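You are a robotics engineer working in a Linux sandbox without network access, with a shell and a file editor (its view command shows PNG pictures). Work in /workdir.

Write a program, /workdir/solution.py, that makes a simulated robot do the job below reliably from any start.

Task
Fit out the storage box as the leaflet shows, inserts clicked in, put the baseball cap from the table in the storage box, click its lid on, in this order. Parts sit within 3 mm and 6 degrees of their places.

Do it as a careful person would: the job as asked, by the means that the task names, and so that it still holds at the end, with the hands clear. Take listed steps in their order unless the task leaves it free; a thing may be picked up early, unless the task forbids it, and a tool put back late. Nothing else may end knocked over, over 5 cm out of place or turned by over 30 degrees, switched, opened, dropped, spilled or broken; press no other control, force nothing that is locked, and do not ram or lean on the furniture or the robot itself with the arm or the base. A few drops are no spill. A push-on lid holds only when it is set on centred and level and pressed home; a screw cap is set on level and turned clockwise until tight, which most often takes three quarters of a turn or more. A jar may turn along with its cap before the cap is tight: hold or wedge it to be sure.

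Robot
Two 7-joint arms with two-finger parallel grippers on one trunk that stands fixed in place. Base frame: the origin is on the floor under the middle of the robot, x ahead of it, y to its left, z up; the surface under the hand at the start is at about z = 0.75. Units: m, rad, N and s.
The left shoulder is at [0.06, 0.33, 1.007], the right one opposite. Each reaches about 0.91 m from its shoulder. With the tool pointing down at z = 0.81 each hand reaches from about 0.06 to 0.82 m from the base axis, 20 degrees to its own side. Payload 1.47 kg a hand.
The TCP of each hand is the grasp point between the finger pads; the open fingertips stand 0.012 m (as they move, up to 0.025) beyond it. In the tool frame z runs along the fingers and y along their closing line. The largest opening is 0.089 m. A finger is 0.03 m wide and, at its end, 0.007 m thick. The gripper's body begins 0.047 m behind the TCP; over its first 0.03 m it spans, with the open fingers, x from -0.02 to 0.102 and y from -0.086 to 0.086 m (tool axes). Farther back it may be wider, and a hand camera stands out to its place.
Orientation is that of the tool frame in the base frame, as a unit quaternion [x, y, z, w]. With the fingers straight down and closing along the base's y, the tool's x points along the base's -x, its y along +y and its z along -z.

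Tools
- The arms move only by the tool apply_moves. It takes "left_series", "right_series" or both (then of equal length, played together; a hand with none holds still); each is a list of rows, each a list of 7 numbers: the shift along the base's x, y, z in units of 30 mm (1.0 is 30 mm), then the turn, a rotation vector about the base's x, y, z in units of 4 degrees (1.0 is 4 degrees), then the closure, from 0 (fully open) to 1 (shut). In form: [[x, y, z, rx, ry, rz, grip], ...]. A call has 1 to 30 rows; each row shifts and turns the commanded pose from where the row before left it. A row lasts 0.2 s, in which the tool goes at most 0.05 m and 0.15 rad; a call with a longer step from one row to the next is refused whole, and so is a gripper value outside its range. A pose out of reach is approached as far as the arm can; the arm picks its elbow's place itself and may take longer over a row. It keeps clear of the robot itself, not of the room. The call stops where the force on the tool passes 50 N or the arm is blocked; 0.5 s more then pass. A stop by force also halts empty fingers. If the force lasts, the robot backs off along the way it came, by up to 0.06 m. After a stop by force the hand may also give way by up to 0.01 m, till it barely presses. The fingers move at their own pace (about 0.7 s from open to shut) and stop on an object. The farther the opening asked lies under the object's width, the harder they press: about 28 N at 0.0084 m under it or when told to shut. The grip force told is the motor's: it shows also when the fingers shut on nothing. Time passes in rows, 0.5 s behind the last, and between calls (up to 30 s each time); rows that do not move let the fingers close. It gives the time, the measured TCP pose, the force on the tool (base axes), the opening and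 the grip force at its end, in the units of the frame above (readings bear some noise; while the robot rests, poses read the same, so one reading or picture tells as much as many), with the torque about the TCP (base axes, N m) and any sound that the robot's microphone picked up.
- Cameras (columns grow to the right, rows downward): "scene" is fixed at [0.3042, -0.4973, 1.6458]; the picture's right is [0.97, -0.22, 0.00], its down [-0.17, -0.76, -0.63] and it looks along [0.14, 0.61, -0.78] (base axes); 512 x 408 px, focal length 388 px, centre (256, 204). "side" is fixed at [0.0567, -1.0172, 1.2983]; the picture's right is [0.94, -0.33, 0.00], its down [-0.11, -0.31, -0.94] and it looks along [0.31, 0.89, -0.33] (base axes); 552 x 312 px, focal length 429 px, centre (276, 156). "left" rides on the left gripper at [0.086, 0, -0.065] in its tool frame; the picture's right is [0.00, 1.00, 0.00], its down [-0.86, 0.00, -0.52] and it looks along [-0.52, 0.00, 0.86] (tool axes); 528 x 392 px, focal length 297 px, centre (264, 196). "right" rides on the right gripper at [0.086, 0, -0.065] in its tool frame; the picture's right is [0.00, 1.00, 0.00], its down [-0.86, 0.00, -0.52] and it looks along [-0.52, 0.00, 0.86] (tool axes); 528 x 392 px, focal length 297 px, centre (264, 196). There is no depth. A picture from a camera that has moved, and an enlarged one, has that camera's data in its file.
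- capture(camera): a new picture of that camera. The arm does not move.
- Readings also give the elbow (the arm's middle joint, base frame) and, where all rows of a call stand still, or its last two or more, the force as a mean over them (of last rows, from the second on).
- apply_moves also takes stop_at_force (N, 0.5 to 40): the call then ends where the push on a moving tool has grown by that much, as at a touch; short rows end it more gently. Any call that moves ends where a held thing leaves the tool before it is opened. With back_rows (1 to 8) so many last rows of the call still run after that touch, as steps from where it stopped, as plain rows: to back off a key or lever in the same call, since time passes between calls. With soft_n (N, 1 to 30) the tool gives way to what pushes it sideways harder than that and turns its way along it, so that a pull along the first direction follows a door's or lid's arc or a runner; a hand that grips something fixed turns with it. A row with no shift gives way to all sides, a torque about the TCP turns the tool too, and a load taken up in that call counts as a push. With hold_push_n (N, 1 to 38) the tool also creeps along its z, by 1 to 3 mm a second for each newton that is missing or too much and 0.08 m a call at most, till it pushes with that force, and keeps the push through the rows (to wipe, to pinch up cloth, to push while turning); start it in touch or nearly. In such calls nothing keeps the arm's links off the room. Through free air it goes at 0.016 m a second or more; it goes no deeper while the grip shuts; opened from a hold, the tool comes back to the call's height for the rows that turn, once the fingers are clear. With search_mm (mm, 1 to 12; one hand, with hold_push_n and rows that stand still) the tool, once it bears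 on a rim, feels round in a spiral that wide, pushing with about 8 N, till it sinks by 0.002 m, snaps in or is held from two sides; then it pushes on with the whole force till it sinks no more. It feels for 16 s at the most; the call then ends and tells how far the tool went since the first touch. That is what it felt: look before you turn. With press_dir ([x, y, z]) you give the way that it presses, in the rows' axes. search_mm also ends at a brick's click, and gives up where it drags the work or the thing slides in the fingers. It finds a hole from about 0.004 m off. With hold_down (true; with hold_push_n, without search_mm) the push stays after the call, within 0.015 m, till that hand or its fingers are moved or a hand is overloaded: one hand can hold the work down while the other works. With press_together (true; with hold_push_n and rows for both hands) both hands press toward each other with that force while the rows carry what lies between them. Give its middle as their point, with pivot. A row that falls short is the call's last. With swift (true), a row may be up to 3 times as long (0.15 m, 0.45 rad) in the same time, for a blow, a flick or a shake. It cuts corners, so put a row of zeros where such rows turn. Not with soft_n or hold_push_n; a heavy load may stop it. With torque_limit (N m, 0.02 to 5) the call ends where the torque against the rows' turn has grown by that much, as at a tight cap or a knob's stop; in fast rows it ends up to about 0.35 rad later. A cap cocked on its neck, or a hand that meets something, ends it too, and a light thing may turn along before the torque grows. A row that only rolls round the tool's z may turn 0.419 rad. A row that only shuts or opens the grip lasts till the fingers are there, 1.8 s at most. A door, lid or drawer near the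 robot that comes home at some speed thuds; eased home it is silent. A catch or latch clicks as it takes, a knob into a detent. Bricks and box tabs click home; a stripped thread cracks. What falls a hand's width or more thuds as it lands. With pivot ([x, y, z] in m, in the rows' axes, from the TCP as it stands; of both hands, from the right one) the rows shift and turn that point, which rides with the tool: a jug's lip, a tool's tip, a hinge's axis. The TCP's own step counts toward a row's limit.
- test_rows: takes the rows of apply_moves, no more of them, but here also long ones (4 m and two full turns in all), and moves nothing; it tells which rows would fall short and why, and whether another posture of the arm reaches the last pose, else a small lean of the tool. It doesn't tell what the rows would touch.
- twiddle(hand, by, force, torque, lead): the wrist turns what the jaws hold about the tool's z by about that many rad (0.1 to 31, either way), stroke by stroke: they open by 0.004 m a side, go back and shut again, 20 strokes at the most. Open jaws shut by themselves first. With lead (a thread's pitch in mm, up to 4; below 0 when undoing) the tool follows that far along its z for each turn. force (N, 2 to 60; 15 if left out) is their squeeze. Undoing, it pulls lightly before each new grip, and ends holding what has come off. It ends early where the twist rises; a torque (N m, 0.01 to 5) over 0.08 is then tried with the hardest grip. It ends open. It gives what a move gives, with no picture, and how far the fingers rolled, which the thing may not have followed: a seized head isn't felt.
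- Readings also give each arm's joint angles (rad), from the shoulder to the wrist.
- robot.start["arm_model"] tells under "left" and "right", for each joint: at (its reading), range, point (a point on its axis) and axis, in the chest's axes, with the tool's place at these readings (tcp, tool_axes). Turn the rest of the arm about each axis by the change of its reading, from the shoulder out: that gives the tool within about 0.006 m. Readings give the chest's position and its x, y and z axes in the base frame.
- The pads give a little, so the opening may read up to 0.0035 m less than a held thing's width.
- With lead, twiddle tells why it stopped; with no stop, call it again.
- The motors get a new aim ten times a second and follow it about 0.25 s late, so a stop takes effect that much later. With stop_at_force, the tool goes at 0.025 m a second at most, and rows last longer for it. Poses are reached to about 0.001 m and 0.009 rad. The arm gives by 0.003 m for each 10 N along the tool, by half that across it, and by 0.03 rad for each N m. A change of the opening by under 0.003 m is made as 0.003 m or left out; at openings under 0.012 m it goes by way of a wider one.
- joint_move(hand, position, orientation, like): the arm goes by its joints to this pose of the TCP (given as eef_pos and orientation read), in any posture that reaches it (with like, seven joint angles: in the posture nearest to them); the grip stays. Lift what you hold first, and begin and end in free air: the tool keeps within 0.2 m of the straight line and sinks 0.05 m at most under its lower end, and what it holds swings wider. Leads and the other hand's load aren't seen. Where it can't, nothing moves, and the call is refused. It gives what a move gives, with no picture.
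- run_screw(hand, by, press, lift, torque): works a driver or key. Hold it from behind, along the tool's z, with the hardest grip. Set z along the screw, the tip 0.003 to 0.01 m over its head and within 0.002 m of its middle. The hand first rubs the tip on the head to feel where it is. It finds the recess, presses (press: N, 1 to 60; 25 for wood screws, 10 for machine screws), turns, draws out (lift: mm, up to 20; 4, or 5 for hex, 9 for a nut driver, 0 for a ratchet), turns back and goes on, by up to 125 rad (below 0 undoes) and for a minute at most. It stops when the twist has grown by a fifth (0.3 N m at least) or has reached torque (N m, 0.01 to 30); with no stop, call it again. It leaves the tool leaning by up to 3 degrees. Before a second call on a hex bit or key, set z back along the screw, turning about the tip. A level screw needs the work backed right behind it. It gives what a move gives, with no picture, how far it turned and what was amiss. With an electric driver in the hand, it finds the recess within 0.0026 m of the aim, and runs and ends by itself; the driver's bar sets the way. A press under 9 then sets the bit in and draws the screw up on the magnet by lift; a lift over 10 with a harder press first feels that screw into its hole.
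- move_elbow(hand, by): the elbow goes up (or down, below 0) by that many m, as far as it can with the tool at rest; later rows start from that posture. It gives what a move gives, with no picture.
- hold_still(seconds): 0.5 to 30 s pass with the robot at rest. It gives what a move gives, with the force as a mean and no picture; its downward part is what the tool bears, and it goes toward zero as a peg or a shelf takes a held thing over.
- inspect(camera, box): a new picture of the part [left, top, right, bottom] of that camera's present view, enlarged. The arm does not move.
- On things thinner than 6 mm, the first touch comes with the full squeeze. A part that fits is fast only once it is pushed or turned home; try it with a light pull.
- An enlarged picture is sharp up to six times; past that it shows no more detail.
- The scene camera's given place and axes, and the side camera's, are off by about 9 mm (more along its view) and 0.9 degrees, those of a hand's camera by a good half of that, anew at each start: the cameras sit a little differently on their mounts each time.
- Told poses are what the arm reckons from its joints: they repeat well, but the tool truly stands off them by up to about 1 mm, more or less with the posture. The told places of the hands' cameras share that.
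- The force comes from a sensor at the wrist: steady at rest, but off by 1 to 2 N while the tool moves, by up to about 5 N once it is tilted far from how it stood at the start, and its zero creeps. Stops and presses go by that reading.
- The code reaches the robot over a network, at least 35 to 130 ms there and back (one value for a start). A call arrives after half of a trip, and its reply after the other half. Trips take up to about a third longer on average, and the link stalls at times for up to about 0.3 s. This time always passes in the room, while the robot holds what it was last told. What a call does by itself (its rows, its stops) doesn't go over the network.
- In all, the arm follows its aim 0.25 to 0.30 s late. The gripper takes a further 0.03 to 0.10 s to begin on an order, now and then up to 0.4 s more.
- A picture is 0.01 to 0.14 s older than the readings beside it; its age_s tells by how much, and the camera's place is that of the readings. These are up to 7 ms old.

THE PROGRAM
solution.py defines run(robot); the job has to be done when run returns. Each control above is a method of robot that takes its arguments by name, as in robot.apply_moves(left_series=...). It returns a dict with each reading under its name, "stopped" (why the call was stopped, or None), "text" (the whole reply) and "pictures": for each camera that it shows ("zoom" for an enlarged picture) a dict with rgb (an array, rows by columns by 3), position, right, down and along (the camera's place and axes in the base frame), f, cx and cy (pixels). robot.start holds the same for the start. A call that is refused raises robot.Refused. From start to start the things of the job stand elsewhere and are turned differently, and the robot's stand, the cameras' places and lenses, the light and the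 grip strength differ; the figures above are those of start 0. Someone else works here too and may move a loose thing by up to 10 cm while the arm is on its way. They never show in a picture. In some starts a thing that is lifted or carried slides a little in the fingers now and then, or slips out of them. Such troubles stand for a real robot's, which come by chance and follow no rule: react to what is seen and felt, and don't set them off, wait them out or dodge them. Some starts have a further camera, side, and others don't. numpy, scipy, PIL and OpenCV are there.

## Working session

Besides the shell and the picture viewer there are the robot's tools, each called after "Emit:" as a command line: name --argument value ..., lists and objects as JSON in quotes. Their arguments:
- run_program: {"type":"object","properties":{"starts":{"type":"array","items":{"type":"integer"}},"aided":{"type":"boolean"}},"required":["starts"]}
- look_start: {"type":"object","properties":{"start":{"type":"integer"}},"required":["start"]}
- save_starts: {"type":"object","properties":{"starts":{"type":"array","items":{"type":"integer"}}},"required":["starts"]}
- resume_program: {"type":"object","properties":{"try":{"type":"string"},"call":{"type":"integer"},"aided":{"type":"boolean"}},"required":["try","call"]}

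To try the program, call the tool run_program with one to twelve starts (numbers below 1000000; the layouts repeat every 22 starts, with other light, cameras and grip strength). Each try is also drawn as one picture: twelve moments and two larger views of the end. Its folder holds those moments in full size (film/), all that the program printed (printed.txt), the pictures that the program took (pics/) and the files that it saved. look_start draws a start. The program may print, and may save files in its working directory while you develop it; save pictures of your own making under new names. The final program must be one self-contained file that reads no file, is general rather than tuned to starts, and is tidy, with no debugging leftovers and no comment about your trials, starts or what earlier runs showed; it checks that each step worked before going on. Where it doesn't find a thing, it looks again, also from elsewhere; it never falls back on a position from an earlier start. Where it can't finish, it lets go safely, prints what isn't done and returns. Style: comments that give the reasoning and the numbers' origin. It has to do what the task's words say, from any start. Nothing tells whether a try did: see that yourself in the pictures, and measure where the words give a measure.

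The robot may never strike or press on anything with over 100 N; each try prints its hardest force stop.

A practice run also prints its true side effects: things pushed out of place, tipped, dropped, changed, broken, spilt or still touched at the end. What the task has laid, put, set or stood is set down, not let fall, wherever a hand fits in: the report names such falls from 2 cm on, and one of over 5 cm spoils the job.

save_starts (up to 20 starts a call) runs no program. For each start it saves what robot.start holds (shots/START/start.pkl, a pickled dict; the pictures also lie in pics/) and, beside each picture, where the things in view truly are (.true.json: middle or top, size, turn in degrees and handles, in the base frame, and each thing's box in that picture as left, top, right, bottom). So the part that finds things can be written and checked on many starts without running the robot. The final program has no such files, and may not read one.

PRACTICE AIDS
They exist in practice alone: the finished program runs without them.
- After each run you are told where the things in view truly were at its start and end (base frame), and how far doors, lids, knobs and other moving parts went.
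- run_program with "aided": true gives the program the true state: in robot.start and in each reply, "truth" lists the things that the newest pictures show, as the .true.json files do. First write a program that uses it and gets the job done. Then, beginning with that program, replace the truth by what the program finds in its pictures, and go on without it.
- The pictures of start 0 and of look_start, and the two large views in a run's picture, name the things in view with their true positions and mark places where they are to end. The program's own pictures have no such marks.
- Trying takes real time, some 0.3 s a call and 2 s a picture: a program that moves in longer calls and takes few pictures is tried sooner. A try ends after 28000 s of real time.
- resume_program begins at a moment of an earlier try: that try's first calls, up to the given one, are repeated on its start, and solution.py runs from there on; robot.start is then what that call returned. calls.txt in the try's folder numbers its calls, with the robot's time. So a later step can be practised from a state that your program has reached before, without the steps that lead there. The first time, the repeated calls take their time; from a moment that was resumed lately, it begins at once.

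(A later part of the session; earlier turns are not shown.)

```bash
cd /workdir; cat src/c_arm.py
```

```text
# ---------------------------------------------------------------- the arms

TRAVEL = TABLE + 0.21         # TCP height at which a held part clears the box's rim even if the move sags by 5 cm
SQUEEZE = 0.010               # asking this much under a thing's width gives the full grip


def hand(facing, lean=0.0):
    """Tool axes with the fingers down and the camera's side towards `facing`; `lean` swings the fingers
    that way, which lifts the camera. At a lean of 31 degrees the camera looks straight down."""
    return turn(UP, facing) @ turn([0, -1, 0], lean) @ np.diag([1.0, -1, -1])


def facing_of(R):
    return bearing(R[:, 1]) + 90


def step_between(a, b):
    return np.r_[b.t - a.t, Rotation.from_matrix(b.R @ a.R.T).as_rotvec()]


def looking_at(point, distance, facing, slant=0.0):
    """Tool pose whose camera sees the point from that far, slanting outward from straight down."""
    R = hand(facing, 31.15 + slant)
    return Pose(R, point - R @ MOUNT((0, 0, distance)))


class Chain:
    """An arm's joints, for telling beforehand what it can reach."""

    def __init__(self, start, side):
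        model, chest = start["arm_model"][side], np.array(start["chest position"])
        self.at, self.limits = np.array(model["at"]), np.array(model["range"])
        self.points, self.axes = np.array(model["point"]) + chest, unit(model["axis"])
        self.tool = Pose(np.array(model["tool_axes"]).T, np.array(model["tcp"]) + chest)
        self.shoulder = self.points[0]

    def forward(self, angles):
        """The tool's pose, and a point on each joint's axis and its direction."""
        frame, points, axes = Pose(), [], []
        for point, axis, R in zip(self.points, self.axes, Rotation.from_rotvec(self.axes * (angles - self.at)[:, None]).as_matrix()):
            points.append(frame(point))
            axes.append(frame.R @ axis)
            frame = frame * Pose(R, point - R @ point)
        return frame * self.tool, np.array(points), np.array(axes)

    def solve(self, target, seed=None):
        """Joint angles for a pose, 0.1 rad inside the limits, or None. Unless seeded otherwise the arm
        points at the target with its elbow up."""
        if seed is None:
            wrist = target((0, 0, -0.2))
            azimuth = bearing(wrist - self.shoulder)
            roll = np.radians(wrap(facing_of(target.R) - azimuth))
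            seed = [np.radians(azimuth) * np.sign(self.axes[0, 2]), 0.2, 0, 1.3, 0, 1.1, roll * np.sign(self.axes[6] @ -self.tool.R[:, 2])]
        angles = np.array(seed, float)
        for _ in range(40):
            pose, points, axes = self.forward(angles)
            # An error of 1 rad is weighed as 0.3 m.
            error = np.r_[target.t - pose.t, 0.3 * Rotation.from_matrix(target.R @ pose.R.T).as_rotvec()]
            if np.linalg.norm(error) < 0.001:
                return angles
            J = np.r_[np.cross(axes, pose.t - points).T, 0.3 * axes.T]
            step = J.T @ np.linalg.solve(J @ J.T + 3e-4 * np.eye(6), error)
            angles = np.clip(angles + step * min(1, 0.4 / np.abs(step).max()), *(self.limits + [0.1, -0.1]).T)
        return None


class Arm:
    """One arm with its gripper and camera."""

    def __init__(self, robot, side, readings):
        self.robot, self.side, self.readings = robot, side, readings
        self.chain, self.eye = Chain(robot.start, side), Eye()
        self.closure = 1 - min(1.0, self.gap / 0.0885)
        self.snapped = False
        self.free_force = self.force

    # ----- readings

    def read(self, name):
        return np.array(self.readings[f"{self.side}_{name}"])

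    @property
    def pose(self):
        return Pose(Rotation.from_quat(self.read("orientation")).as_matrix(), self.read("eef_pos"))

    @property
    def gap(self):
        return float(self.read("finger_gap"))

    @property
    def force(self):
        return self.read("ft_force")

    @property
    def stopped(self):
        return self.readings["stopped"]

    @property
    def balked(self):
        # Where the upper arm stands upright or the wrist is straight, the arm takes only very short rows.
        return not self.stopped and "from this posture" in self.readings["text"]

    @property
    def gripping(self):
        # The motor's force shows also on nothing, but only with the fingers shut. Folded cloth is 2 mm thick.
        return self.gap > 0.001 and self.read("grasp_force") > 1.5

    def note(self, reply):
        self.readings.update(reply)
        heard = " ".join(line for line in reply["text"].splitlines() if line.startswith("heard"))
        self.snapped |= "snap" in heard or "click" in heard
        if "left the tool" in (self.stopped or ""):
            raise Slip(f"what the {self.side} hand held has slipped out")

    def picture(self):
        return self.robot.capture(camera=self.side)["pictures"][self.side]

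    def look(self):
        return View(self.picture(), self.eye, self.pose.t, self.gap)

    # ----- reach

    def azimuth(self, point):
        return bearing(point - self.chain.shoulder)

    def roll(self, target):
        """How far the hand is rolled from facing straight away from the shoulder."""
        return wrap(facing_of(target.R) - self.azimuth(target((0, 0, -0.2))))

    def reaches(self, target, fold=3.0):
        """Whether the pose can be reached with 15 mm to spare, 20 degrees inside the wrist's range of roll,
        and with the elbow folded by less than `fold` (its stop is at 3.16 rad)."""
        wrist = target((0, 0, -0.25))
        if abs(self.roll(target)) > 155 or np.linalg.norm(wrist - self.chain.shoulder) > 0.73:
            return False
        if apart(wrist, self.chain.shoulder * [1, -1, 1]) < 0.19:        # the other arm's upper arm is there
            return False
        angles = self.chain.solve(target.shifted(0.015 * heading(self.azimuth(target.t))))
        return angles is not None and angles[3] < fold

    # ----- moves

    def rows(self, steps):
        """Steps (shift in m, rotation vector in rad) as the robot takes them, 30 to a call."""
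        rows = [[*(np.array(step[:3]) / 0.03), *(np.degrees(step[3:]) / 4), self.closure] for step in steps]
        return [{f"{self.side}_series": rows[first:first + 30]} for first in range(0, len(rows), 30)]

    def play(self, steps, settle=0, **options):
        """Make steps, one a row, and then rest for `settle` rows."""
        for call in self.rows(list(steps) + [np.zeros(6)] * settle):
            self.note(self.robot.apply_moves(**call, **options))
            if self.stopped or self.balked:
                return

    def shift(self, by, pace=0.01, settle=0, **options):
        """Shift in a straight line, `pace` metres a row."""
        goal = self.pose.t + by
        for _ in range(4):
            count = max(1, int(np.ceil(np.linalg.norm(by) / pace)))
            self.play([np.r_[np.divide(by, count), 0, 0, 0]] * count, settle, **options)
            if not self.balked:
                return
            by, pace = goal - self.pose.t, min(pace / 2, 0.002)

    def error_to(self, target):
        return step_between(self.pose, target)

    def line_to(self, target, pace):
        """Poses along a straight line, both ends included. The hand turns about the vertical the way round
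        that keeps its roll in range."""
        here = self.pose
        swing = 0.0
        if max(abs(here.R[2, 1]), abs(target.R[2, 1])) < 0.7:
            before, after = (self.roll(p) + self.azimuth(p((0, 0, -0.2))) for p in (here, target))
            swing = after - before
        rest = Rotation.from_matrix(turn(UP, -swing) @ target.R @ here.R.T).as_rotvec()
        count = int(max(1, np.ceil(np.linalg.norm(target.t - here.t) / pace),
                        np.ceil((np.radians(abs(swing)) + np.linalg.norm(rest)) / min(0.13, 5 * pace))))
        return [Pose(turn(UP, swing * s) @ Rotation.from_rotvec(rest * s).as_matrix() @ here.R, here.t + s * (target.t - here.t))
                for s in np.linspace(0, 1, count + 1)]

    def follow(self, poses, **options):
        self.play(map(step_between, poses, poses[1:]), settle=1, **options)

    def can_follow(self, poses):
        """Whether the arm, from the posture it is in, keeps to these poses."""
        poses = poses[:-1:-(-len(poses) // 30)] + poses[-1:]
        reply = self.robot.test_rows(**self.rows(map(step_between, poses, poses[1:]))[0])
        return "short" not in reply["text"]

    def move(self, target, pace=0.03, within=0.003, guard=None):
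        """Go straight to a pose through free air, and correct what the readings show to be left over.
        With a guard (N), meeting something ends the move."""
        options = {"stop_at_force": guard} if guard else {}
        for _ in range(4):
            self.follow(self.line_to(target, pace), **options)
            left = np.linalg.norm(self.error_to(target) * [1, 1, 1, 0.1, 0.1, 0.1])
            if left < within or self.stopped and (guard or left > 0.02):
                break
            if self.balked:
                pace = min(pace / 2, 0.002)
        if left > max(2 * within, 0.004):
            raise Trouble(f"the {self.side} hand stopped {left / MM:.0f} mm short ({self.stopped or 'out of reach'})")

    def rise(self, height=TRAVEL):
        if self.pose.t[2] < height - 0.005:
            self.shift((height - self.pose.t[2]) * UP, pace=0.02)

    def repose(self, target, seed=None):
        """Go to a pose by the joints, into the posture that Chain.solve finds."""
        angles = self.chain.solve(target, seed)
        if angles is None:
            raise Trouble(f"the {self.side} arm has no posture for a pose it needs")
        self.note(self.robot.joint_move(hand=self.side, position=list(target.t), like=list(angles),
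                                        orientation=list(Rotation.from_matrix(target.R).as_quat())))

    def travel(self, target, within=0.003):
        """Go to a pose, by way of a safe height unless it is close by. Along straight lines the elbow and
        the wrist creep towards their stops, so the long way is made by the joints, into a fresh posture."""
        if apart(target.t, self.pose.t) > 0.04 or np.linalg.norm(self.error_to(target)[3:]) > 0.3:
            self.rise()
            above = Pose(target.R, (*target.t[:2], max(target.t[2], TRAVEL)))
            try:
                self.repose(above)
            except self.robot.Refused:
                self.move(above, within=0.01)
        # Down among the things it goes slowly enough for the robot's own force stop to act in time.
        self.move(target, 0.012 if target.t[2] < min(TRAVEL, self.pose.t[2]) - 0.02 else 0.03, within)

    def open_to(self, gap):
        self.closure = float(np.clip(1 - gap / OPEN_GAP, 0, 1))
        self.play([], settle=1)

    # ----- contact

    def touch(self, depth):
        """Go down slowly till something bears the hand; tells whether that happened within the depth."""
        bottom, self.free_force = self.pose.t[2] - depth, self.force
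        for _ in range(5):
            self.shift(min(-0.0005, bottom - self.pose.t[2]) * UP, pace=0.0015, stop_at_force=3)
            if not self.stopped:
                return False
            # A moving tool's force reading is off by up to 2 N, so the stop is confirmed by a push at rest.
            height = self.pose.t[2]
            self.shift(-0.002 * UP, settle=2)
            if self.force[2] - self.free_force[2] > 1.2:
                self.shift((0.002 - height + self.pose.t[2]) * UP)
                return True
        return False

    def press(self, most, sink=0.004):
        """From a touch, push straight down till something snaps, the force is `most` or the tool has
        sunk that far; then take the load off. The arm gives 0.3 to 0.7 mm a newton and bends outward as
        it does, so each step also takes back what it finds of sideways drift and force."""
        start, sent, give = self.pose, np.zeros(6), 0.0004
        for _ in range(30):
            push = self.force - self.free_force
            if self.snapped or push[2] > most - 1 or start.t[2] - self.pose.t[2] > sink:
                break
            if push[2] > 8:
                give = np.clip((self.pose.t[2] - start.t[2] - sent[2]) / push[2], 0.0002, 0.001)
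            step = self.error_to(start)
            step[:2] += 0.0003 * push[:2]
            step[2] = -min(0.003, (most - push[2]) * give)
            self.play([step])
            if self.stopped:
                return
            sent += step
        self.play([-(sent + self.error_to(start)) / 2] * 2)
```

```bash
cd /workdir; cat src/d_plan.py
```

```text
# ---------------------------------------------------------------- planning grips

@lru_cache(None)
def hand_points(gap):
    """Points all over the fingers, the gripper, its camera and the wrist, in the tool frame."""
    linkage = np.interp(gap, [0.004, 0.040, OPEN_GAP], [0.0586, 0.073, 0.086])
    body = np.array([[[-0.016, -linkage, -0.075], [0.016, linkage, -0.040]],
                     [[-0.037, -0.060, -0.160], [0.037, 0.060, -0.060]],
                     [[-0.057, -0.025, -0.135], [-0.037, 0.025, -0.100]],         # the box on its back
                     [[0.068, -0.018, -0.160], [0.104, 0.018, -0.047]],           # the camera on its stalk
                     [[-0.055, -0.055, -0.300], [0.055, 0.055, -0.160]]])
    grids = [np.meshgrid(*(np.linspace(a, b, int((b - a) / step) + 2) for a, b in zip(*block)))
             for blocks, step in ((finger_blocks(gap), 0.008), (body, 0.02)) for block in blocks]
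    return np.concatenate([np.stack(grid, -1).reshape(-1, 3) for grid in grids])


class Ground:
    """Heights on a grid over the table: of the floor that parts may lie on, and of all that stands on it.
    What clears them where it ends up also clears them on its way straight down."""
    CELL, CORNER, SHAPE = 0.002, np.array([0.0, -0.8]), (900, 560)
    MARGINS = (0.002, 0.005, 0.010, 0.020, 0.040)

    def __init__(self):
        self.floor = np.full(self.SHAPE, TABLE, np.float32)
        self.top = self.floor.copy()
        self.widened = {}

    def cells(self, points):
        cells = np.round((np.asarray(points)[..., :2] - self.CORNER) / self.CELL).astype(np.int32)
        return np.clip(cells, 0, np.array(self.SHAPE[::-1], np.int32) - 1)

    def cover(self, points):
        return cv2.fillConvexPoly(np.zeros(self.SHAPE, np.uint8), cv2.convexHull(self.cells(points)), 1) > 0

    def stand(self, points, top=None):
        """Enter a convex thing, as high all over as its highest point."""
        cover = self.cover(points)
        self.top[cover] = np.maximum(self.top[cover], points[:, 2].max() if top is None else top)

    def lay(self, points):
        """Enter a floor, in place of whatever was entered there before."""
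        cover = self.cover(points)
        self.floor[cover] = self.top[cover] = points[:, 2].mean()

    def floor_at(self, points):
        return self.floor[tuple(self.cells(points).T[::-1])]

    def depth(self, points, margin):
        """How far the points would have to rise to clear everything within a margin sideways."""
        if margin not in self.widened:
            size = 2 * round(margin / self.CELL) + 1
            self.widened[margin] = cv2.dilate(self.top, cv2.getStructuringElement(cv2.MORPH_ELLIPSE, (size, size)))
        return (self.widened[margin][tuple(self.cells(points).T[::-1])] - points[:, 2]).max()

    def room(self, points):
        """The widest of the margins by which the points stay clear of everything sideways; 0 if none."""
        return max(takewhile(lambda margin: self.depth(points, margin) < -0.0005, self.MARGINS), default=0.0)

    def over(self, poses, points):
        """A path through the poses' places, raised till the tool's points pass 2 cm over and beside everything.
        It stays as low as that allows, so that what slips out has no great way to fall."""
        heights = np.array([pose.t[2] + self.depth(pose(points), 0.020) + 0.020 for pose in poses])
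        heights[[0, -1]] = np.maximum(heights[[0, -1]], [poses[0].t[2], poses[-1].t[2]])
        # The arm cuts corners, so it climbs a step early, and by 25 mm a step at most.
        steps = np.abs(np.subtract.outer(*[np.arange(len(poses))] * 2))
        heights = (heights - 0.025 * np.maximum(steps - 1, 0)).max(axis=1)
        climb = np.arange(poses[0].t[2], heights[0] - 1e-4, 0.02)
        return [Pose(pose.R, (*pose.t[:2], z)) for pose, z in zip(poses[:1] * len(climb) + poses, np.r_[climb, heights])]

    def stance(self, part):
        """A level frame at the part's underside; its x runs along the part, if that has a length.
        The floor's height is surer than a picture's, unless the part is clearly propped up."""
        floor, underside = self.floor_at(part.pose.t), part.pose.t[2] - (0.010 if part.lying else part.kind.middle)
        yaw = bearing(part.pose.R[:, 2]) if part.lying else part.pose.yaw if part.kind in (Rest, Support) else 0.0
        return Pose.level(*part.pose.t[:2], floor if underside < floor + 0.003 else underside, yaw)


def chart_ground(board, box, cap, parts, fitted):
    """The ground with these things on it; `fitted` is the support's pose once it is in the box."""
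    ground = Ground()
    ground.lay(board(BOARD_OUTLINE[0]))
    # The leaflet leans behind the box. It is given a wide berth, since it is not measured.
    ground.stand(box.t + np.array([[x, y, 0.4] for x in (0.24, 0.6) for y in (-0.17, 0.3)]))
    ground.stand(box(rounded_rectangle(0.113, 0.180, 0.050, BOX_RIM)[0]))
    for inset, z in ((0.0, 0.075), (0.0035, 0.050), (0.007, 0.027), (0.011, BOX_FLOOR + PLATE)):      # its walls taper
        ground.lay(box(rounded_rectangle(0.105 - inset, 0.172 - inset, 0.040, z)[0]))
    if fitted is not None:
        for x in (-RIB_X, RIB_X):
            ground.stand(fitted([[x + side, y, RIB_TOP] for side in (-0.002, 0.002) for y in RIB_SPAN]))
        for centre in SOCKETS:
            ground.stand(fitted(circle(0.0137, SOCKET_TOP, centre)[0]))
        for centre in RING_PEGS + [(x, REST_SEAT[1]) for x in (-0.022, 0.022)]:
            ground.stand(fitted(circle(0.005, 0.0165, centre)[0]))
    if cap is not None:
        ground.stand(cap.outline, TABLE + 0.06)
    for part in parts:
        ground.stand(part.corners)
    return ground


class Grip:
    """One way to take a part, in the frame of its stance. The fingers' lowest corner is `clear` above the
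    underside, the middle of their tips `ahead` of the point `at`; they come down `spare` wider than needed.
    seats: the part can go into the box like this. put_lean: the hand's lean for setting it down."""

    def __init__(self, part, facing, lean, clear, ahead=0.0, at=(0, 0), width=None, spare=0.016,
                 seats=False, put_lean=None, cost=0.0):
        self.lean, self.seats, self.cost = lean, seats, cost + (spare < 0.01)
        self.put_lean = lean if put_lean is None else put_lean
        self.width = width or part.kind.width
        self.opening = self.width + spare
        R = hand(facing, lean)
        lowest = (block_corners(finger_blocks(self.width)) @ R[2]).min()
        reach = ahead - tip_depth(self.width) * np.sin(np.radians(lean))
        self.tool = Pose(R, reach * heading(facing) + [*at, clear - lowest])
        if part.lying:
            inside = Pose(axes_from(heading(0), -UP), 0.010 * UP)
        else:
            inside = Pose.level(0, 0, part.kind.middle, 0 if part.kind is Support else facing)
        self.held = self.tool.inverse() * (inside * OVER if part.upside_down else inside)


LEANS = (-10, 0, 10, 25, 40, 55)


def grips(part, level):
    """All ways of taking a part. The leans that seat it keep the camera and the gripper's back off the
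    box's walls: 15 degrees across the box, 25 along it. Higher grips get the fingers over the board's edge."""
    for spare in (0.016, 0.008):
        def grip(*where, **how):
            return Grip(part, *where, spare=spare, **how)

        if part.kind is Support:
            # By a rib, where its arch is high. The wrist can't roll to face the robot, so in the box the
            # hand faces the ribs' end.
            for x, y, facing, lean in product((-RIB_X, RIB_X), (0.040, 0.025, 0.055), (90, -90), (0, 15)):
                yield grip(facing, lean, 0.018, at=(x, y), seats=facing == 90, cost=40 * abs(y - 0.04) + lean / 50)
        elif part.kind is Rest:
            for facing, lean, clear in product((0, 180), (15,) + LEANS, (0.003, 0.0095)):
                yield grip(facing, lean, clear, seats=lean == 15, cost=200 * clear + abs(lean) / 40)
            for facing, lean, x in product((0, 180), LEANS, (-0.025, 0.025)):
                yield grip(facing, lean, 0.003, at=(x, 0), cost=5)
        elif part.kind is Ring:
            for facing, lean, clear in product(range(0, 360, 15), LEANS, (0.0015, 0.0055, 0.0095)):
                yield grip(facing, lean, clear, lean / 4 * MM, seats=level and lean == 25 and clear < 0.002,
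                           cost=300 * clear + abs(lean - 20) / 40)
        elif part.upside_down:
            # Set down tilted by 50 degrees or more it falls on its side, and which way its top then points is known.
            for facing, lean in product(range(0, 360, 15), (25, 35)):
                yield grip(facing, lean, 0.013, 0.005, put_lean=-25, cost=(35 - lean) / 20)
        elif not part.lying:
            # The lower 13 mm stay free for the socket, which is 9.4 mm deep.
            for facing, lean in product(range(0, 360, 15), LEANS):
                yield grip(facing, lean, 0.013, 0.005, seats=level and lean == 25, cost=abs(lean - 20) / 40)
        else:
            # A quarter turn about the closing line raises the end that the hand faces. Leaning back by more than
            # 25 degrees would put the camera on the table, forward by more than 65 the gripper's back.
            for facing in (0,) if part.sure else (0, 180):
                yield grip(facing, -25, 0.002, 0.003, put_lean=65)
            # Where that doesn't fit, it is first moved into the open, by its side or by its ends.
            for facing, lean, ahead, clear in product((0, 180), LEANS, (0, -0.008, 0.008), (0.002, 0.007)):
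                yield grip(facing, lean, clear, ahead, cost=5 + 200 * clear + abs(lean) / 40)
                yield grip(facing + 90, lean, clear, ahead, width=0.030, cost=6 + 200 * clear + abs(lean) / 40)


def free_grips(arm, part, ground, useful):
    """The grips that the arm can make without touching anything else, best first. If they are to be useful,
    only those that seat the part or turn it."""
    stance, rated = ground.stance(part), []
    # A picture tells the tilt only to some 7 degrees. Mostly it comes from lying half on the board.
    level = ground.floor_at(part.corners).max() <= ground.floor_at(part.t) and abs(part.pose.R[2, 2]) > 0.97
    for grip in grips(part, level):
        tool = stance * grip.tool
        if grip.seats or grip.put_lean != grip.lean or not useful:
            room = ground.room(tool(np.r_[hand_points(grip.opening), hand_points(grip.width)]))
            if room:
                rated.append((grip.cost + 0.008 / room + abs(arm.roll(tool)) / 120, grip, tool))
    for _, grip, tool in sorted(rated, key=lambda r: r[0]):
        if arm.reaches(tool) and arm.reaches(Pose(tool.R, (*tool.t[:2], TRAVEL))):
            yield grip


def settled(kind, pose, floor, sure):
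    """How a part that is let go in this pose comes to rest on a floor."""
    axis = pose.R[:, 2]
    if Part(kind, pose).lying:
        return Part(kind, Pose(axes_from(axis * [1, 1, 0], UP), (*pose.t[:2], floor + 0.010)), sure=sure)
    return Part(kind, Pose.level(*pose.t[:2], floor + kind.middle, pose.yaw), sure=sure)


def free_spot(arm, arms, part, grip, ground, nearest_x):
    """Where to set a part down in the open, so that the next grip stands it up or takes it to the box: the
    tool's pose and the part as it will lie there, or None. The spots lie where both arms (left first) reach."""
    kind, rated = part.kind, []
    for x, y, roll in product(np.arange(nearest_x, 0.62, 0.03), np.arange(-0.21, 0.22, 0.03),
                              range(-150, 151, 15 if kind is Support else 50)):
        R = hand(arm.azimuth(np.array([x, y, 0])) + roll, grip.put_lean) @ grip.held.R
        corners = kind.corners @ R.T
        footprint = np.concatenate([share * corners for share in np.linspace(0, 1, 6)]) * [1, 1, 0] + [x, y, 0]
        floors = ground.floor_at(np.r_[footprint, corners + 0.012 * unit(corners) + [x, y, 0]])
        # Small parts need a level floor; the support may lie over the board's edge.
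        if kind is not Support and np.ptp(floors) > 0.001 or (floors == np.float32(TABLE + BOX_FLOOR + PLATE)).any():
            continue
        room = ground.room(footprint + (floors.max() + 0.002) * UP)
        if room > 0.005:
            pose = Pose(R, (x, y, floors.max() - corners[:, 2].min()))
            rated.append((0.04 / room + 8 * np.hypot(x - 0.47, y) + abs(roll) / 120, pose, floors.max()))
    for _, pose, floor in sorted(rated, key=lambda r: r[0])[:300]:
        tool, after = pose * grip.held.inverse(), settled(kind, pose, floor, part.sure)
        if ground.room(tool(hand_points(grip.opening))) > 0.002 and arm.reaches(tool):
            if any(any(free_grips(other, after, ground, True)) for other in arms[:1 + after.lying]):
                return tool, after
    return None


# The lid has no handle and is wider than the jaws. It is pinched flat at its near left corner, where
# that stands out over the table's edge. It is hollow and would droop between flat pads. With its skirt
# behind the pads, which end 42 mm from the tips, the lower finger curls up into the hollow and holds it
# within 10 degrees of level, and it can't slide out.
LID_PINCH, LID_GAP = 0.051, 0.012
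LID_CARRY = TABLE + 0.23      # its far corner, 0.38 m out, clears the rim even if it droops by twice as much
LID_SEAT = 0.093              # its lower edge above the table when it lies on the box
# That hold only lets go downward, so the lid is laid on the long rims with the pinched end standing out
# by the finger's length, and slid home along them.
LID_OUT = 0.066
LID_LAID = Pose.level(0, -LID_OUT, LID_SEAT)
SIDEWAYS = np.array([-1.3, 1.1, 0.05, 1.15, 1.4, 1.7, -0.7])      # the left arm's posture for a level hand there


def lid_grip(angle):
    """The tool in the lid's frame, its fingers level and turned that far from the lid's length towards the robot's right."""
    half_x, half_y, radius = LID_SIZE
    along = heading(90 - angle)
    corner = np.array([radius - half_x, radius - half_y, LID_TOP / 2])
    return Pose(np.c_[np.cross(UP, along), UP, along], corner + (LID_PINCH - radius - tip_depth(LID_GAP)) * along)


def plan_lid(arm, lid, box, edge, nearest_x):
    """Where to slide the lid, and the grip on it, so that the arm is neither stretched at the table's edge
    nor folded up at the box. Nearer than nearest_x it would stand out over the table's near edge as well,
    and tip; farther than the box it would come near the leaflet."""
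    rated = []
    if abs(wrap(lid.yaw + 90)) > 8:
        lid = Pose.level(*lid.t, -90)
    slides = [x - lid.t[0] for x in [lid.t[0], *np.arange(nearest_x, box.t[0], 0.03)] if x > nearest_x - 0.01]
    for angle, slide in product(range(15, 76, 5), slides):
        grip = lid_grip(angle)
        low = (lid * grip)(hand_points(0.045))
        outward = edge + 0.008 - low[low[:, 2] < TABLE + 0.004, 1].min()
        place = lid.shifted([slide, max(outward, min(0, edge - 0.04 - lid.t[1])), 0])
        if place.t[1] > edge - 0.035:            # it would tip off
            continue
        pick, put = place * grip, box * LID_LAID * grip
        back = -pick.R[:, 2]
        for spare in (0.035, 0.015):
            out = spare * heading(arm.azimuth(pick((0, 0, -0.25))))
            postures = [SIDEWAYS]
            for pose in (pick.shifted(out), pick.shifted(0.06 * back + out), pick.shifted((LID_CARRY - TABLE) * UP),
                         put, put.shifted(-0.066 * put.R[:, 2])):
                postures.append(arm.chain.solve(pose, postures[-1]))
                if postures[-1] is None:
                    break
            else:
                folded = max(0, postures[-1][3] - 2.7)
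                rated.append((8 * folded + abs(angle - 35) / 40 + 10 * abs(slide) + 0.02 / spare, place, grip))
                break
    if not rated:
        raise Trouble("the arm can't both take the lid where it lies and reach the box with it")
    return min(rated, key=lambda r: r[0])[1:]


def way_out(arm, corners, cap, box):
    """The shortest level shift that draws the lifted support out from under the cap and stays off the box."""
    def hull(points):
        return cv2.convexHull(points[:, :2].astype(np.float32))

    def meets(points, outline):
        return cv2.intersectConvexConvex(hull(points), hull(outline))[0] > 0

    walls = box(rounded_rectangle(0.110, 0.177, 0.050, 0)[0])
    for distance, direction in product(np.arange(0, 0.17, 0.02), range(0, 360, 15)):
        by = distance * heading(direction)
        if not meets(corners + by, cap.outline) and not (distance and meets(np.r_[corners + by / 8, corners + by], walls)):
            if not distance or arm.reaches(arm.pose.shifted(by)):
                return by
    return np.zeros(3)
```

```bash
cd /workdir; sed -n 1,330p src/e_job.py
```

```text
# ---------------------------------------------------------------- the job

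# Points that the cameras are held over, from this height, when a thing is looked for. Together the views
# take in all of the table that the arms reach.
LOOKOUTS = [np.array([x, y, TABLE]) for x, y in ((0.42, -0.36), (0.45, -0.12), (0.35, -0.55), (0.70, -0.25), (0.50, 0.0),
                                                 (0.58, 0.30), (0.72, 0.05), (0.32, 0.15), (0.50, 0.62))]
LOOKOUT_HEIGHT = 0.42
PARKED = {"left": Pose(hand(30, 20), (0.42, 0.55, 1.02)), "right": Pose(hand(-40, 20), (0.36, -0.58, 1.02))}
INSERTS = [(Rest, REST_SEAT)] + [(Ring, peg) for peg in RING_PEGS] + [(Capsule, socket) for socket in SOCKETS]
PLAY = 0.004                  # of the support in the box, each way
TRIES = 14                    # a step
FIRM = 46                     # N: push fits take up to 45, and the robot stops itself at 50


class Job:
    """What is known of the things on the table, and the steps of the job."""

    def __init__(self, robot):
        readings = dict(robot.start, stopped=None)
        self.robot = robot
        self.left, self.right = Arm(robot, "left", readings), Arm(robot, "right", readings)
        self.arm = self.left                      # the one at work
        self.board = self.box = self.cap = self.support = None
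        self.loose, self.seated = [], []          # parts seen lying about; (kind, seat) of those that are home
        self.fitted = False                       # whether the support is in the box
        self.nearest_lid = None                   # the least x at which the lid's near end is on the table
        self.lid_lifted = False
        self.mishap = None                        # where the hand was when something last went wrong
        self.let_go = None                        # how to get the hand safely off what it is working on

    # ----- looking

    def use(self, arm):
        """Get the other arm out of this one's way."""
        other = self.right if arm is self.left else self.left
        if apart(other.pose.t, PARKED[other.side].t) > 0.02:
            other.travel(PARKED[other.side], within=0.01)
        self.arm = arm
        return arm

    def arm_near(self, point):
        """Both arms see the middle of the table; there the one at work goes on."""
        return self.left if point[1] > 0.1 else self.right if point[1] < -0.25 else self.arm

    def look_at(self, point, distance, arm=None):
        """A view of a point on the table, from as nearly straight above as the arm allows."""
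        arm = self.use(arm or self.arm_near(point))
        point = np.array([*point[:2], TABLE])
        poses = (looking_at(point, distance, facing, slant)
                 for slant in (0, -15, 15, -30, 30, 45) for facing in (0, arm.azimuth(point)))
        pose = next((pose for pose in poses if arm.reaches(pose, 2.8)), PARKED[arm.side])
        arm.travel(pose.shifted(max(0, TRAVEL - 0.06 - pose.t[2]) * UP))
        return arm.look()

    def search(self, name, finder, near, distance, arm=None):
        """Find a thing, first where it should be and then from each lookout, and measure it from straight above."""
        lookouts = [(point, LOOKOUT_HEIGHT) for point in sorted(LOOKOUTS, key=lambda p: apart(p, near))]
        for point, height in [(near, distance), (near, LOOKOUT_HEIGHT + 0.03)] + lookouts:
            for _ in range(3):
                found = finder(self.look_at(point, height, arm))
                if found is None:
                    break
                if height == distance and apart(found.t, point) < 0.03:
                    return found
                point, height = found.t, distance
        raise Trouble(f"the {name} is nowhere to be seen")

    def likeliest(self, point):
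        """Where to look first for a thing last seen at this point: under the hand, if it has just been lost."""
        mishap, self.mishap = self.mishap, None
        return point if mishap is None else mishap

    def on_table(self, points):
        """Which points are neither on the leaflet, whose drawings look like the parts, nor beyond the table's near edge."""
        x, y = np.moveaxis(points[..., :2], -1, 0)
        behind_box = (x > self.box.t[0] + 0.19) & (y > self.box.t[1] - 0.17) if self.box else (x > self.board.t[0] + 0.38)
        return (x > 0.15) & (y < 0.8) & ~behind_box

    def at_seat(self, kind, seat):
        # Round parts go in with the hand along the box; the rest's flat sides make it face across.
        return self.support * Pose.level(*seat, PLATE + kind.middle, 0 if kind is Rest else 90)

    def note_parts(self, view):
        """Enter the loose parts that a view shows, and give them. Those that are gone from it are struck out."""
        seen = [part for kind in (Rest, Ring, Capsule) for part in find_parts(kind, view) if self.on_table(part.t)
                and not any(kind is part.kind and apart(part.t, self.at_seat(kind, seat).t) < 0.012 for kind, seat in self.seated)]
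        for new, old in product(seen, self.loose):
            if old.sure and new.kind is old.kind and apart(old.t, new.t) < 0.025:
                new.follow(old)
        self.loose = seen + [old for old in self.loose if old.shows_in(view) or not view.shows(old.corners).all()
                             if all(new.kind is not old.kind or apart(old.t, new.t) > 0.02 for new in seen)]
        return seen

    def note_support(self, pose):
        self.support = Pose.level(*pose.t, pose.yaw)
        if self.fitted:
            # The box's own lines are too faint to better the 4 mm that the support can be off its middle.
            self.box = Pose.level(*pose.t[:2], TABLE, wrap(pose.yaw + 90, 180) - 90)

    def track_support(self, view, shifts=(0,)):
        """Follow the support's small shifts; tells whether it was seen about where it was."""
        fits = [fit_pose([view], self.support.shifted([x, y, 0]), support_contours, [0.003, 0.003, 0.001, 0.2, 0.2, 1], (8, 4, 2, 2))
                for x, y in product(shifts, shifts)]
        pose, share, count = max(fits, key=lambda fit: fit[1])
        if share < 0.55 or count < 40:
            return False
        self.note_support(pose)
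        return True

    def locate_support(self, near):
        pose = self.search("crown support", find_support, near, 0.36, self.left)
        self.note_support(pose)
        return Part(Support, pose)

    def locate_box(self):
        if self.fitted:
            self.locate_support(self.support.t)
        else:
            self.box = self.search("box", lambda view: find_clear(view, BOX_LINES, TABLE), self.box.t, 0.38, self.left)

    def locate_cap(self, near):
        self.cap = self.search("cap", lambda view: find_cap(view, self.on_table), near, 0.36, self.left)

    def seek(self, kind):
        """A loose part of this kind, freshly measured."""
        if kind is Support:
            return self.locate_support(self.likeliest(self.support.t))
        known = [part for part in self.loose if part.kind is kind]
        near = self.likeliest(max(known, key=lambda part: (part.sure, part.t[1])).t if known else self.board.t)

        def finder(view):
            seen = [part for part in self.note_parts(view) if part.kind is kind]
            return min(seen, key=lambda part: apart(part.t, near), default=None)

        return self.search(kind.name, finder, near, 0.25)

    def survey(self):
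        """Calibrate both hand cameras and find everything but the lid."""
        views = []
        for arm, points in ((self.right, LOOKOUTS[:4]), (self.left, LOOKOUTS[4:])):
            self.use(arm)
            shots = []
            for point in points:
                arm.travel(looking_at(point, LOOKOUT_HEIGHT, 0))
                shots.append((arm.picture(), arm.pose.t))
                if len(shots) > 1 and calibrate(arm.eye, [picture for picture, _ in shots]):
                    break
            else:
                raise Trouble(f"the {arm.side} camera doesn't show its fingers clearly")
            balance(arm.eye, shots[-1][0])
            views += [View(picture, arm.eye, tcp) for picture, tcp in shots]
        self.board = find_board(views) or self.search("board", lambda view: find_board([view]), LOOKOUTS[1], LOOKOUT_HEIGHT)
        # The closer looks begin from what these views show, or else from beside the board.
        beside = Pose(None, self.board.t + [0.2, 0.3, 0])
        self.support = next(filter(None, map(find_support, views[::-1])), self.board)
        self.box = find_clear(views[-1], BOX_LINES, TABLE) or beside
        self.locate_box()
        for view in views:
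            self.note_parts(view)
        self.locate_cap(next(filter(None, (find_cap(view, self.on_table) for view in views[::-1])), beside).t)

    def ground(self):
        seated = [Part(kind, self.at_seat(kind, seat)) for kind, seat in self.seated]
        return chart_ground(self.board, self.box, self.cap, self.loose + seated, self.support if self.fitted else None)

    # ----- taking, carrying and setting down

    def reach_down(self, arm, target, ground, within=0.003):
        """Come down to a pose: briskly while there is room all round, feeling the way where there isn't."""
        tight = ground.depth(target(hand_points(round(arm.gap, 3))), 0.010) + 0.010
        arm.travel(target.shifted(max(0, tight) * UP), within)
        if tight > 0:
            arm.move(target, 0.005, within, guard=8)

    def pick(self, arm, part, grip, ground):
        """Take a part and lift it clear. Gives its pose in the tool's frame."""
        self.use(arm).open_to(grip.opening)
        self.reach_down(arm, (ground.stance(part) * grip.tool).shifted(0.05 * UP), ground)
        view = arm.look()
        seen = Part.fitted(part.kind, view, [part.pose], [0.005] * 3 + [5] * 3, (10, 5, 2, 2))
        if seen.share < 0.6 or apart(seen.t, part.t) > 0.012:
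            # A part that leans on something may fit badly and still be there.
            if seen.share > 0.6 or not part.shows_in(view):
                raise Trouble(f"the {part.kind.name} is no longer where it was")
            seen = part
        tool = ground.stance(seen) * grip.tool
        arm.move(tool.shifted(0.035 * UP), 0.01, 0.0015)
        arm.move(tool, 0.004, 0.001, guard=8)
        arm.open_to(grip.width - SQUEEZE)
        if not arm.gripping:
            raise Trouble(f"the fingers missed the {part.kind.name}")
        self.let_go = lambda: self.set_down(arm, part.kind, grip.held, tool, grip.opening, ground)
        arm.shift(0.03 * UP, 0.006)
        if part.kind is Support:
            arm.shift(way_out(arm, seen.corners, self.cap, self.box))
        return grip.held

    def carry(self, arm, kind, held, target, ground):
        """Carry a part to above a pose: low over the table if the arm can keep to that line, else by the joints."""
        points = np.r_[hand_points(kind.width), held(kind.corners), held(0.5 * kind.corners)]
        path = ground.over(arm.line_to(target, 0.03), points)
        if arm.can_follow(path):
            arm.follow(path)
        else:
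            arm.travel(Pose(target.R, (*target.t[:2], max(TRAVEL, path[-1].t[2]))))
        arm.move(path[-1], 0.012, 0.002)

    def set_down(self, arm, kind, held, tool, opening, ground):
        """Carry a part to where it stands with the tool about at this pose, lower it till it does, and let go."""
        self.carry(arm, kind, held, tool.shifted(0.03 * UP), ground)
        arm.move(tool.shifted(0.012 * UP), 0.005, 0.0015, guard=6)
        arm.touch(0.024)
        self.release(arm, opening)

    def release(self, arm, opening):
        self.let_go = None
        arm.open_to(opening)
        arm.shift(0.045 * UP, 0.006)

    def set_aside(self, part, ground):
        """Put a part down in the open, turned if need be, a step nearer to how the left hand has to take it."""
        arms = [self.left, self.right]
        for useful, arm in product((True, False), sorted(arms, key=lambda arm: arm is not self.arm)):
            for grip in islice(free_grips(arm, part, ground, useful), 4):
                spot = free_spot(arm, arms, part, grip, ground, self.board.t[0] - 0.06)
                if spot:
                    self.set_down(arm, part.kind, self.pick(arm, part, grip, ground), spot[0], grip.opening, ground)
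                    if part.kind is Support:
                        self.support = spot[1].pose
                    else:
                        self.loose.append(spot[1])
                    self.mishap = spot[1].t
                    arm.open_to(OPEN_GAP)
                    return True
        return False

    def fetch(self, kind):
        """Get a part of this kind into the left hand, held as it has to go in. Gives its pose in the tool's frame."""
        for _ in range(5):
            part = self.seek(kind)
            self.loose = [other for other in self.loose if other is not part]
            ground = self.ground()
            grip = next((grip for grip in free_grips(self.left, part, ground, True) if grip.seats), None)
            if grip:
                return self.pick(self.left, part, grip, ground)
            if not self.set_aside(part, ground):
                # What is in the way may have been moved since it was seen.
                self.loose += [part] * (kind is not Support)
                self.locate_box()
                self.locate_cap(self.cap.t)
                raise Trouble(f"neither hand can get at the {kind.name}")
        raise Trouble(f"the {kind.name} won't lie so that it can be taken")

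    def in_hand(self, view, kind, held):
        """Where a part really sits in the left hand; as it was believed to, if the view doesn't tell."""
        tool = self.left.pose
        guesses = [tool * held.nudged(np.multiply(kind.slide, [k, k, 0, 0, 0, 0])) for k in (0, -1.5, 1.5)]
        part = Part.fitted(kind, view, guesses, kind.slide, (10, 5, 2, 2), kind.held_contours)
        return tool.inverse() * part.pose if part.share > 0.5 else held

    def fingertips_on(self, point, R, gap):
        """Set the fingertips' lowest edge down on a point. Gives how far above it they met something, or None."""
        left = self.left
        left.rise(min(left.pose.t[2] + 0.02, point[2] + 0.045))
        left.open_to(gap)
        tool = Pose(R, point - R @ [-0.012 if R[2, 0] > 0.1 else 0, 0, tip_depth(gap)])
        left.travel(tool.shifted(0.03 * UP))
        left.move(tool.shifted(0.014 * UP), 0.005, 0.0008, guard=6)
        return left.pose.t[2] - tool.t[2] if left.touch(0.022) else None

    # ----- the inserts

    def place_support(self):
        left = self.left
        if self.mishap is not None:
            self.locate_box()
        held = self.fetch(Support)
        goal = self.box.shifted(BOX_FLOOR * UP)
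        self.carry(left, Support, held, (goal * held.inverse()).shifted(0.115 * UP), self.ground())
        tool = goal * self.in_hand(left.look(), Support, held).inverse()
        left.move(tool.shifted(0.115 * UP), within=0.001)
        left.move(tool.shifted(0.016 * UP), 0.005, 0.001, guard=4)
        if not left.touch(0.030):
            raise Trouble("the support meets no floor")
        # Opened any wider, the gripper's linkage would meet the box's wall.
        self.release(left, 0.011)
        left.rise()
        left.open_to(OPEN_GAP)
        support = self.locate_support(goal.t)
        if apart(support.t, goal.t) > 0.015 or support.pose.tilt > 3 or abs(wrap(support.pose.yaw - goal.yaw)) > 5:
            raise Trouble("the support doesn't lie flat on the box's floor")
        self.fitted = True
        self.note_support(support.pose)
        # The cap may have lain on the support and been drawn along.
        self.locate_cap(self.cap.t)

    def insert(self, kind, seat):
        left = self.left
        held = self.fetch(kind)

        def aim(height):
            return (self.at_seat(kind, seat) * held.inverse()).shifted(height * UP)

        self.carry(left, kind, held, aim(0.11), self.ground())
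        view = left.look()
        held = self.in_hand(view, kind, held)
        if not self.track_support(view):
            raise Trouble("the support is no longer where it was")
        left.snapped = False
        # Pegs and sockets take a part from 2 mm off. One that has slid unseen is off the way the hand faces.
        for shift in (0, 0.003, -0.003):
            left.move(aim(0.025), 0.012, 0.0015)
            view = left.look()
            held = self.in_hand(view, kind, held)
            self.track_support(view)
            left.move(aim(0.018).shifted(shift * self.at_seat(kind, seat).R[:, 0]), 0.004, 0.0006)
            if left.touch(0.026) and left.pose.t[2] < aim(0.006).t[2]:
                break
        else:
            raise Trouble(f"the {kind.name} doesn't go into its seat")
        # A firm push would slide it in the grip, so that is left to the fingertips.
        left.press(6)
        home = Pose.level(*(left.pose * held).t[:2], self.at_seat(kind, seat).t[2])
        self.release(left, kind.width + 0.005)
        rise = self.fingertips_on(home((0, 0, kind.middle)), hand(facing_of(left.pose.R), 15), max(0, kind.width - 0.026))
        if rise is None or abs(rise) > 0.005:
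            raise Trouble(f"the {kind.name} is not felt in its seat")
        if not left.snapped:
```

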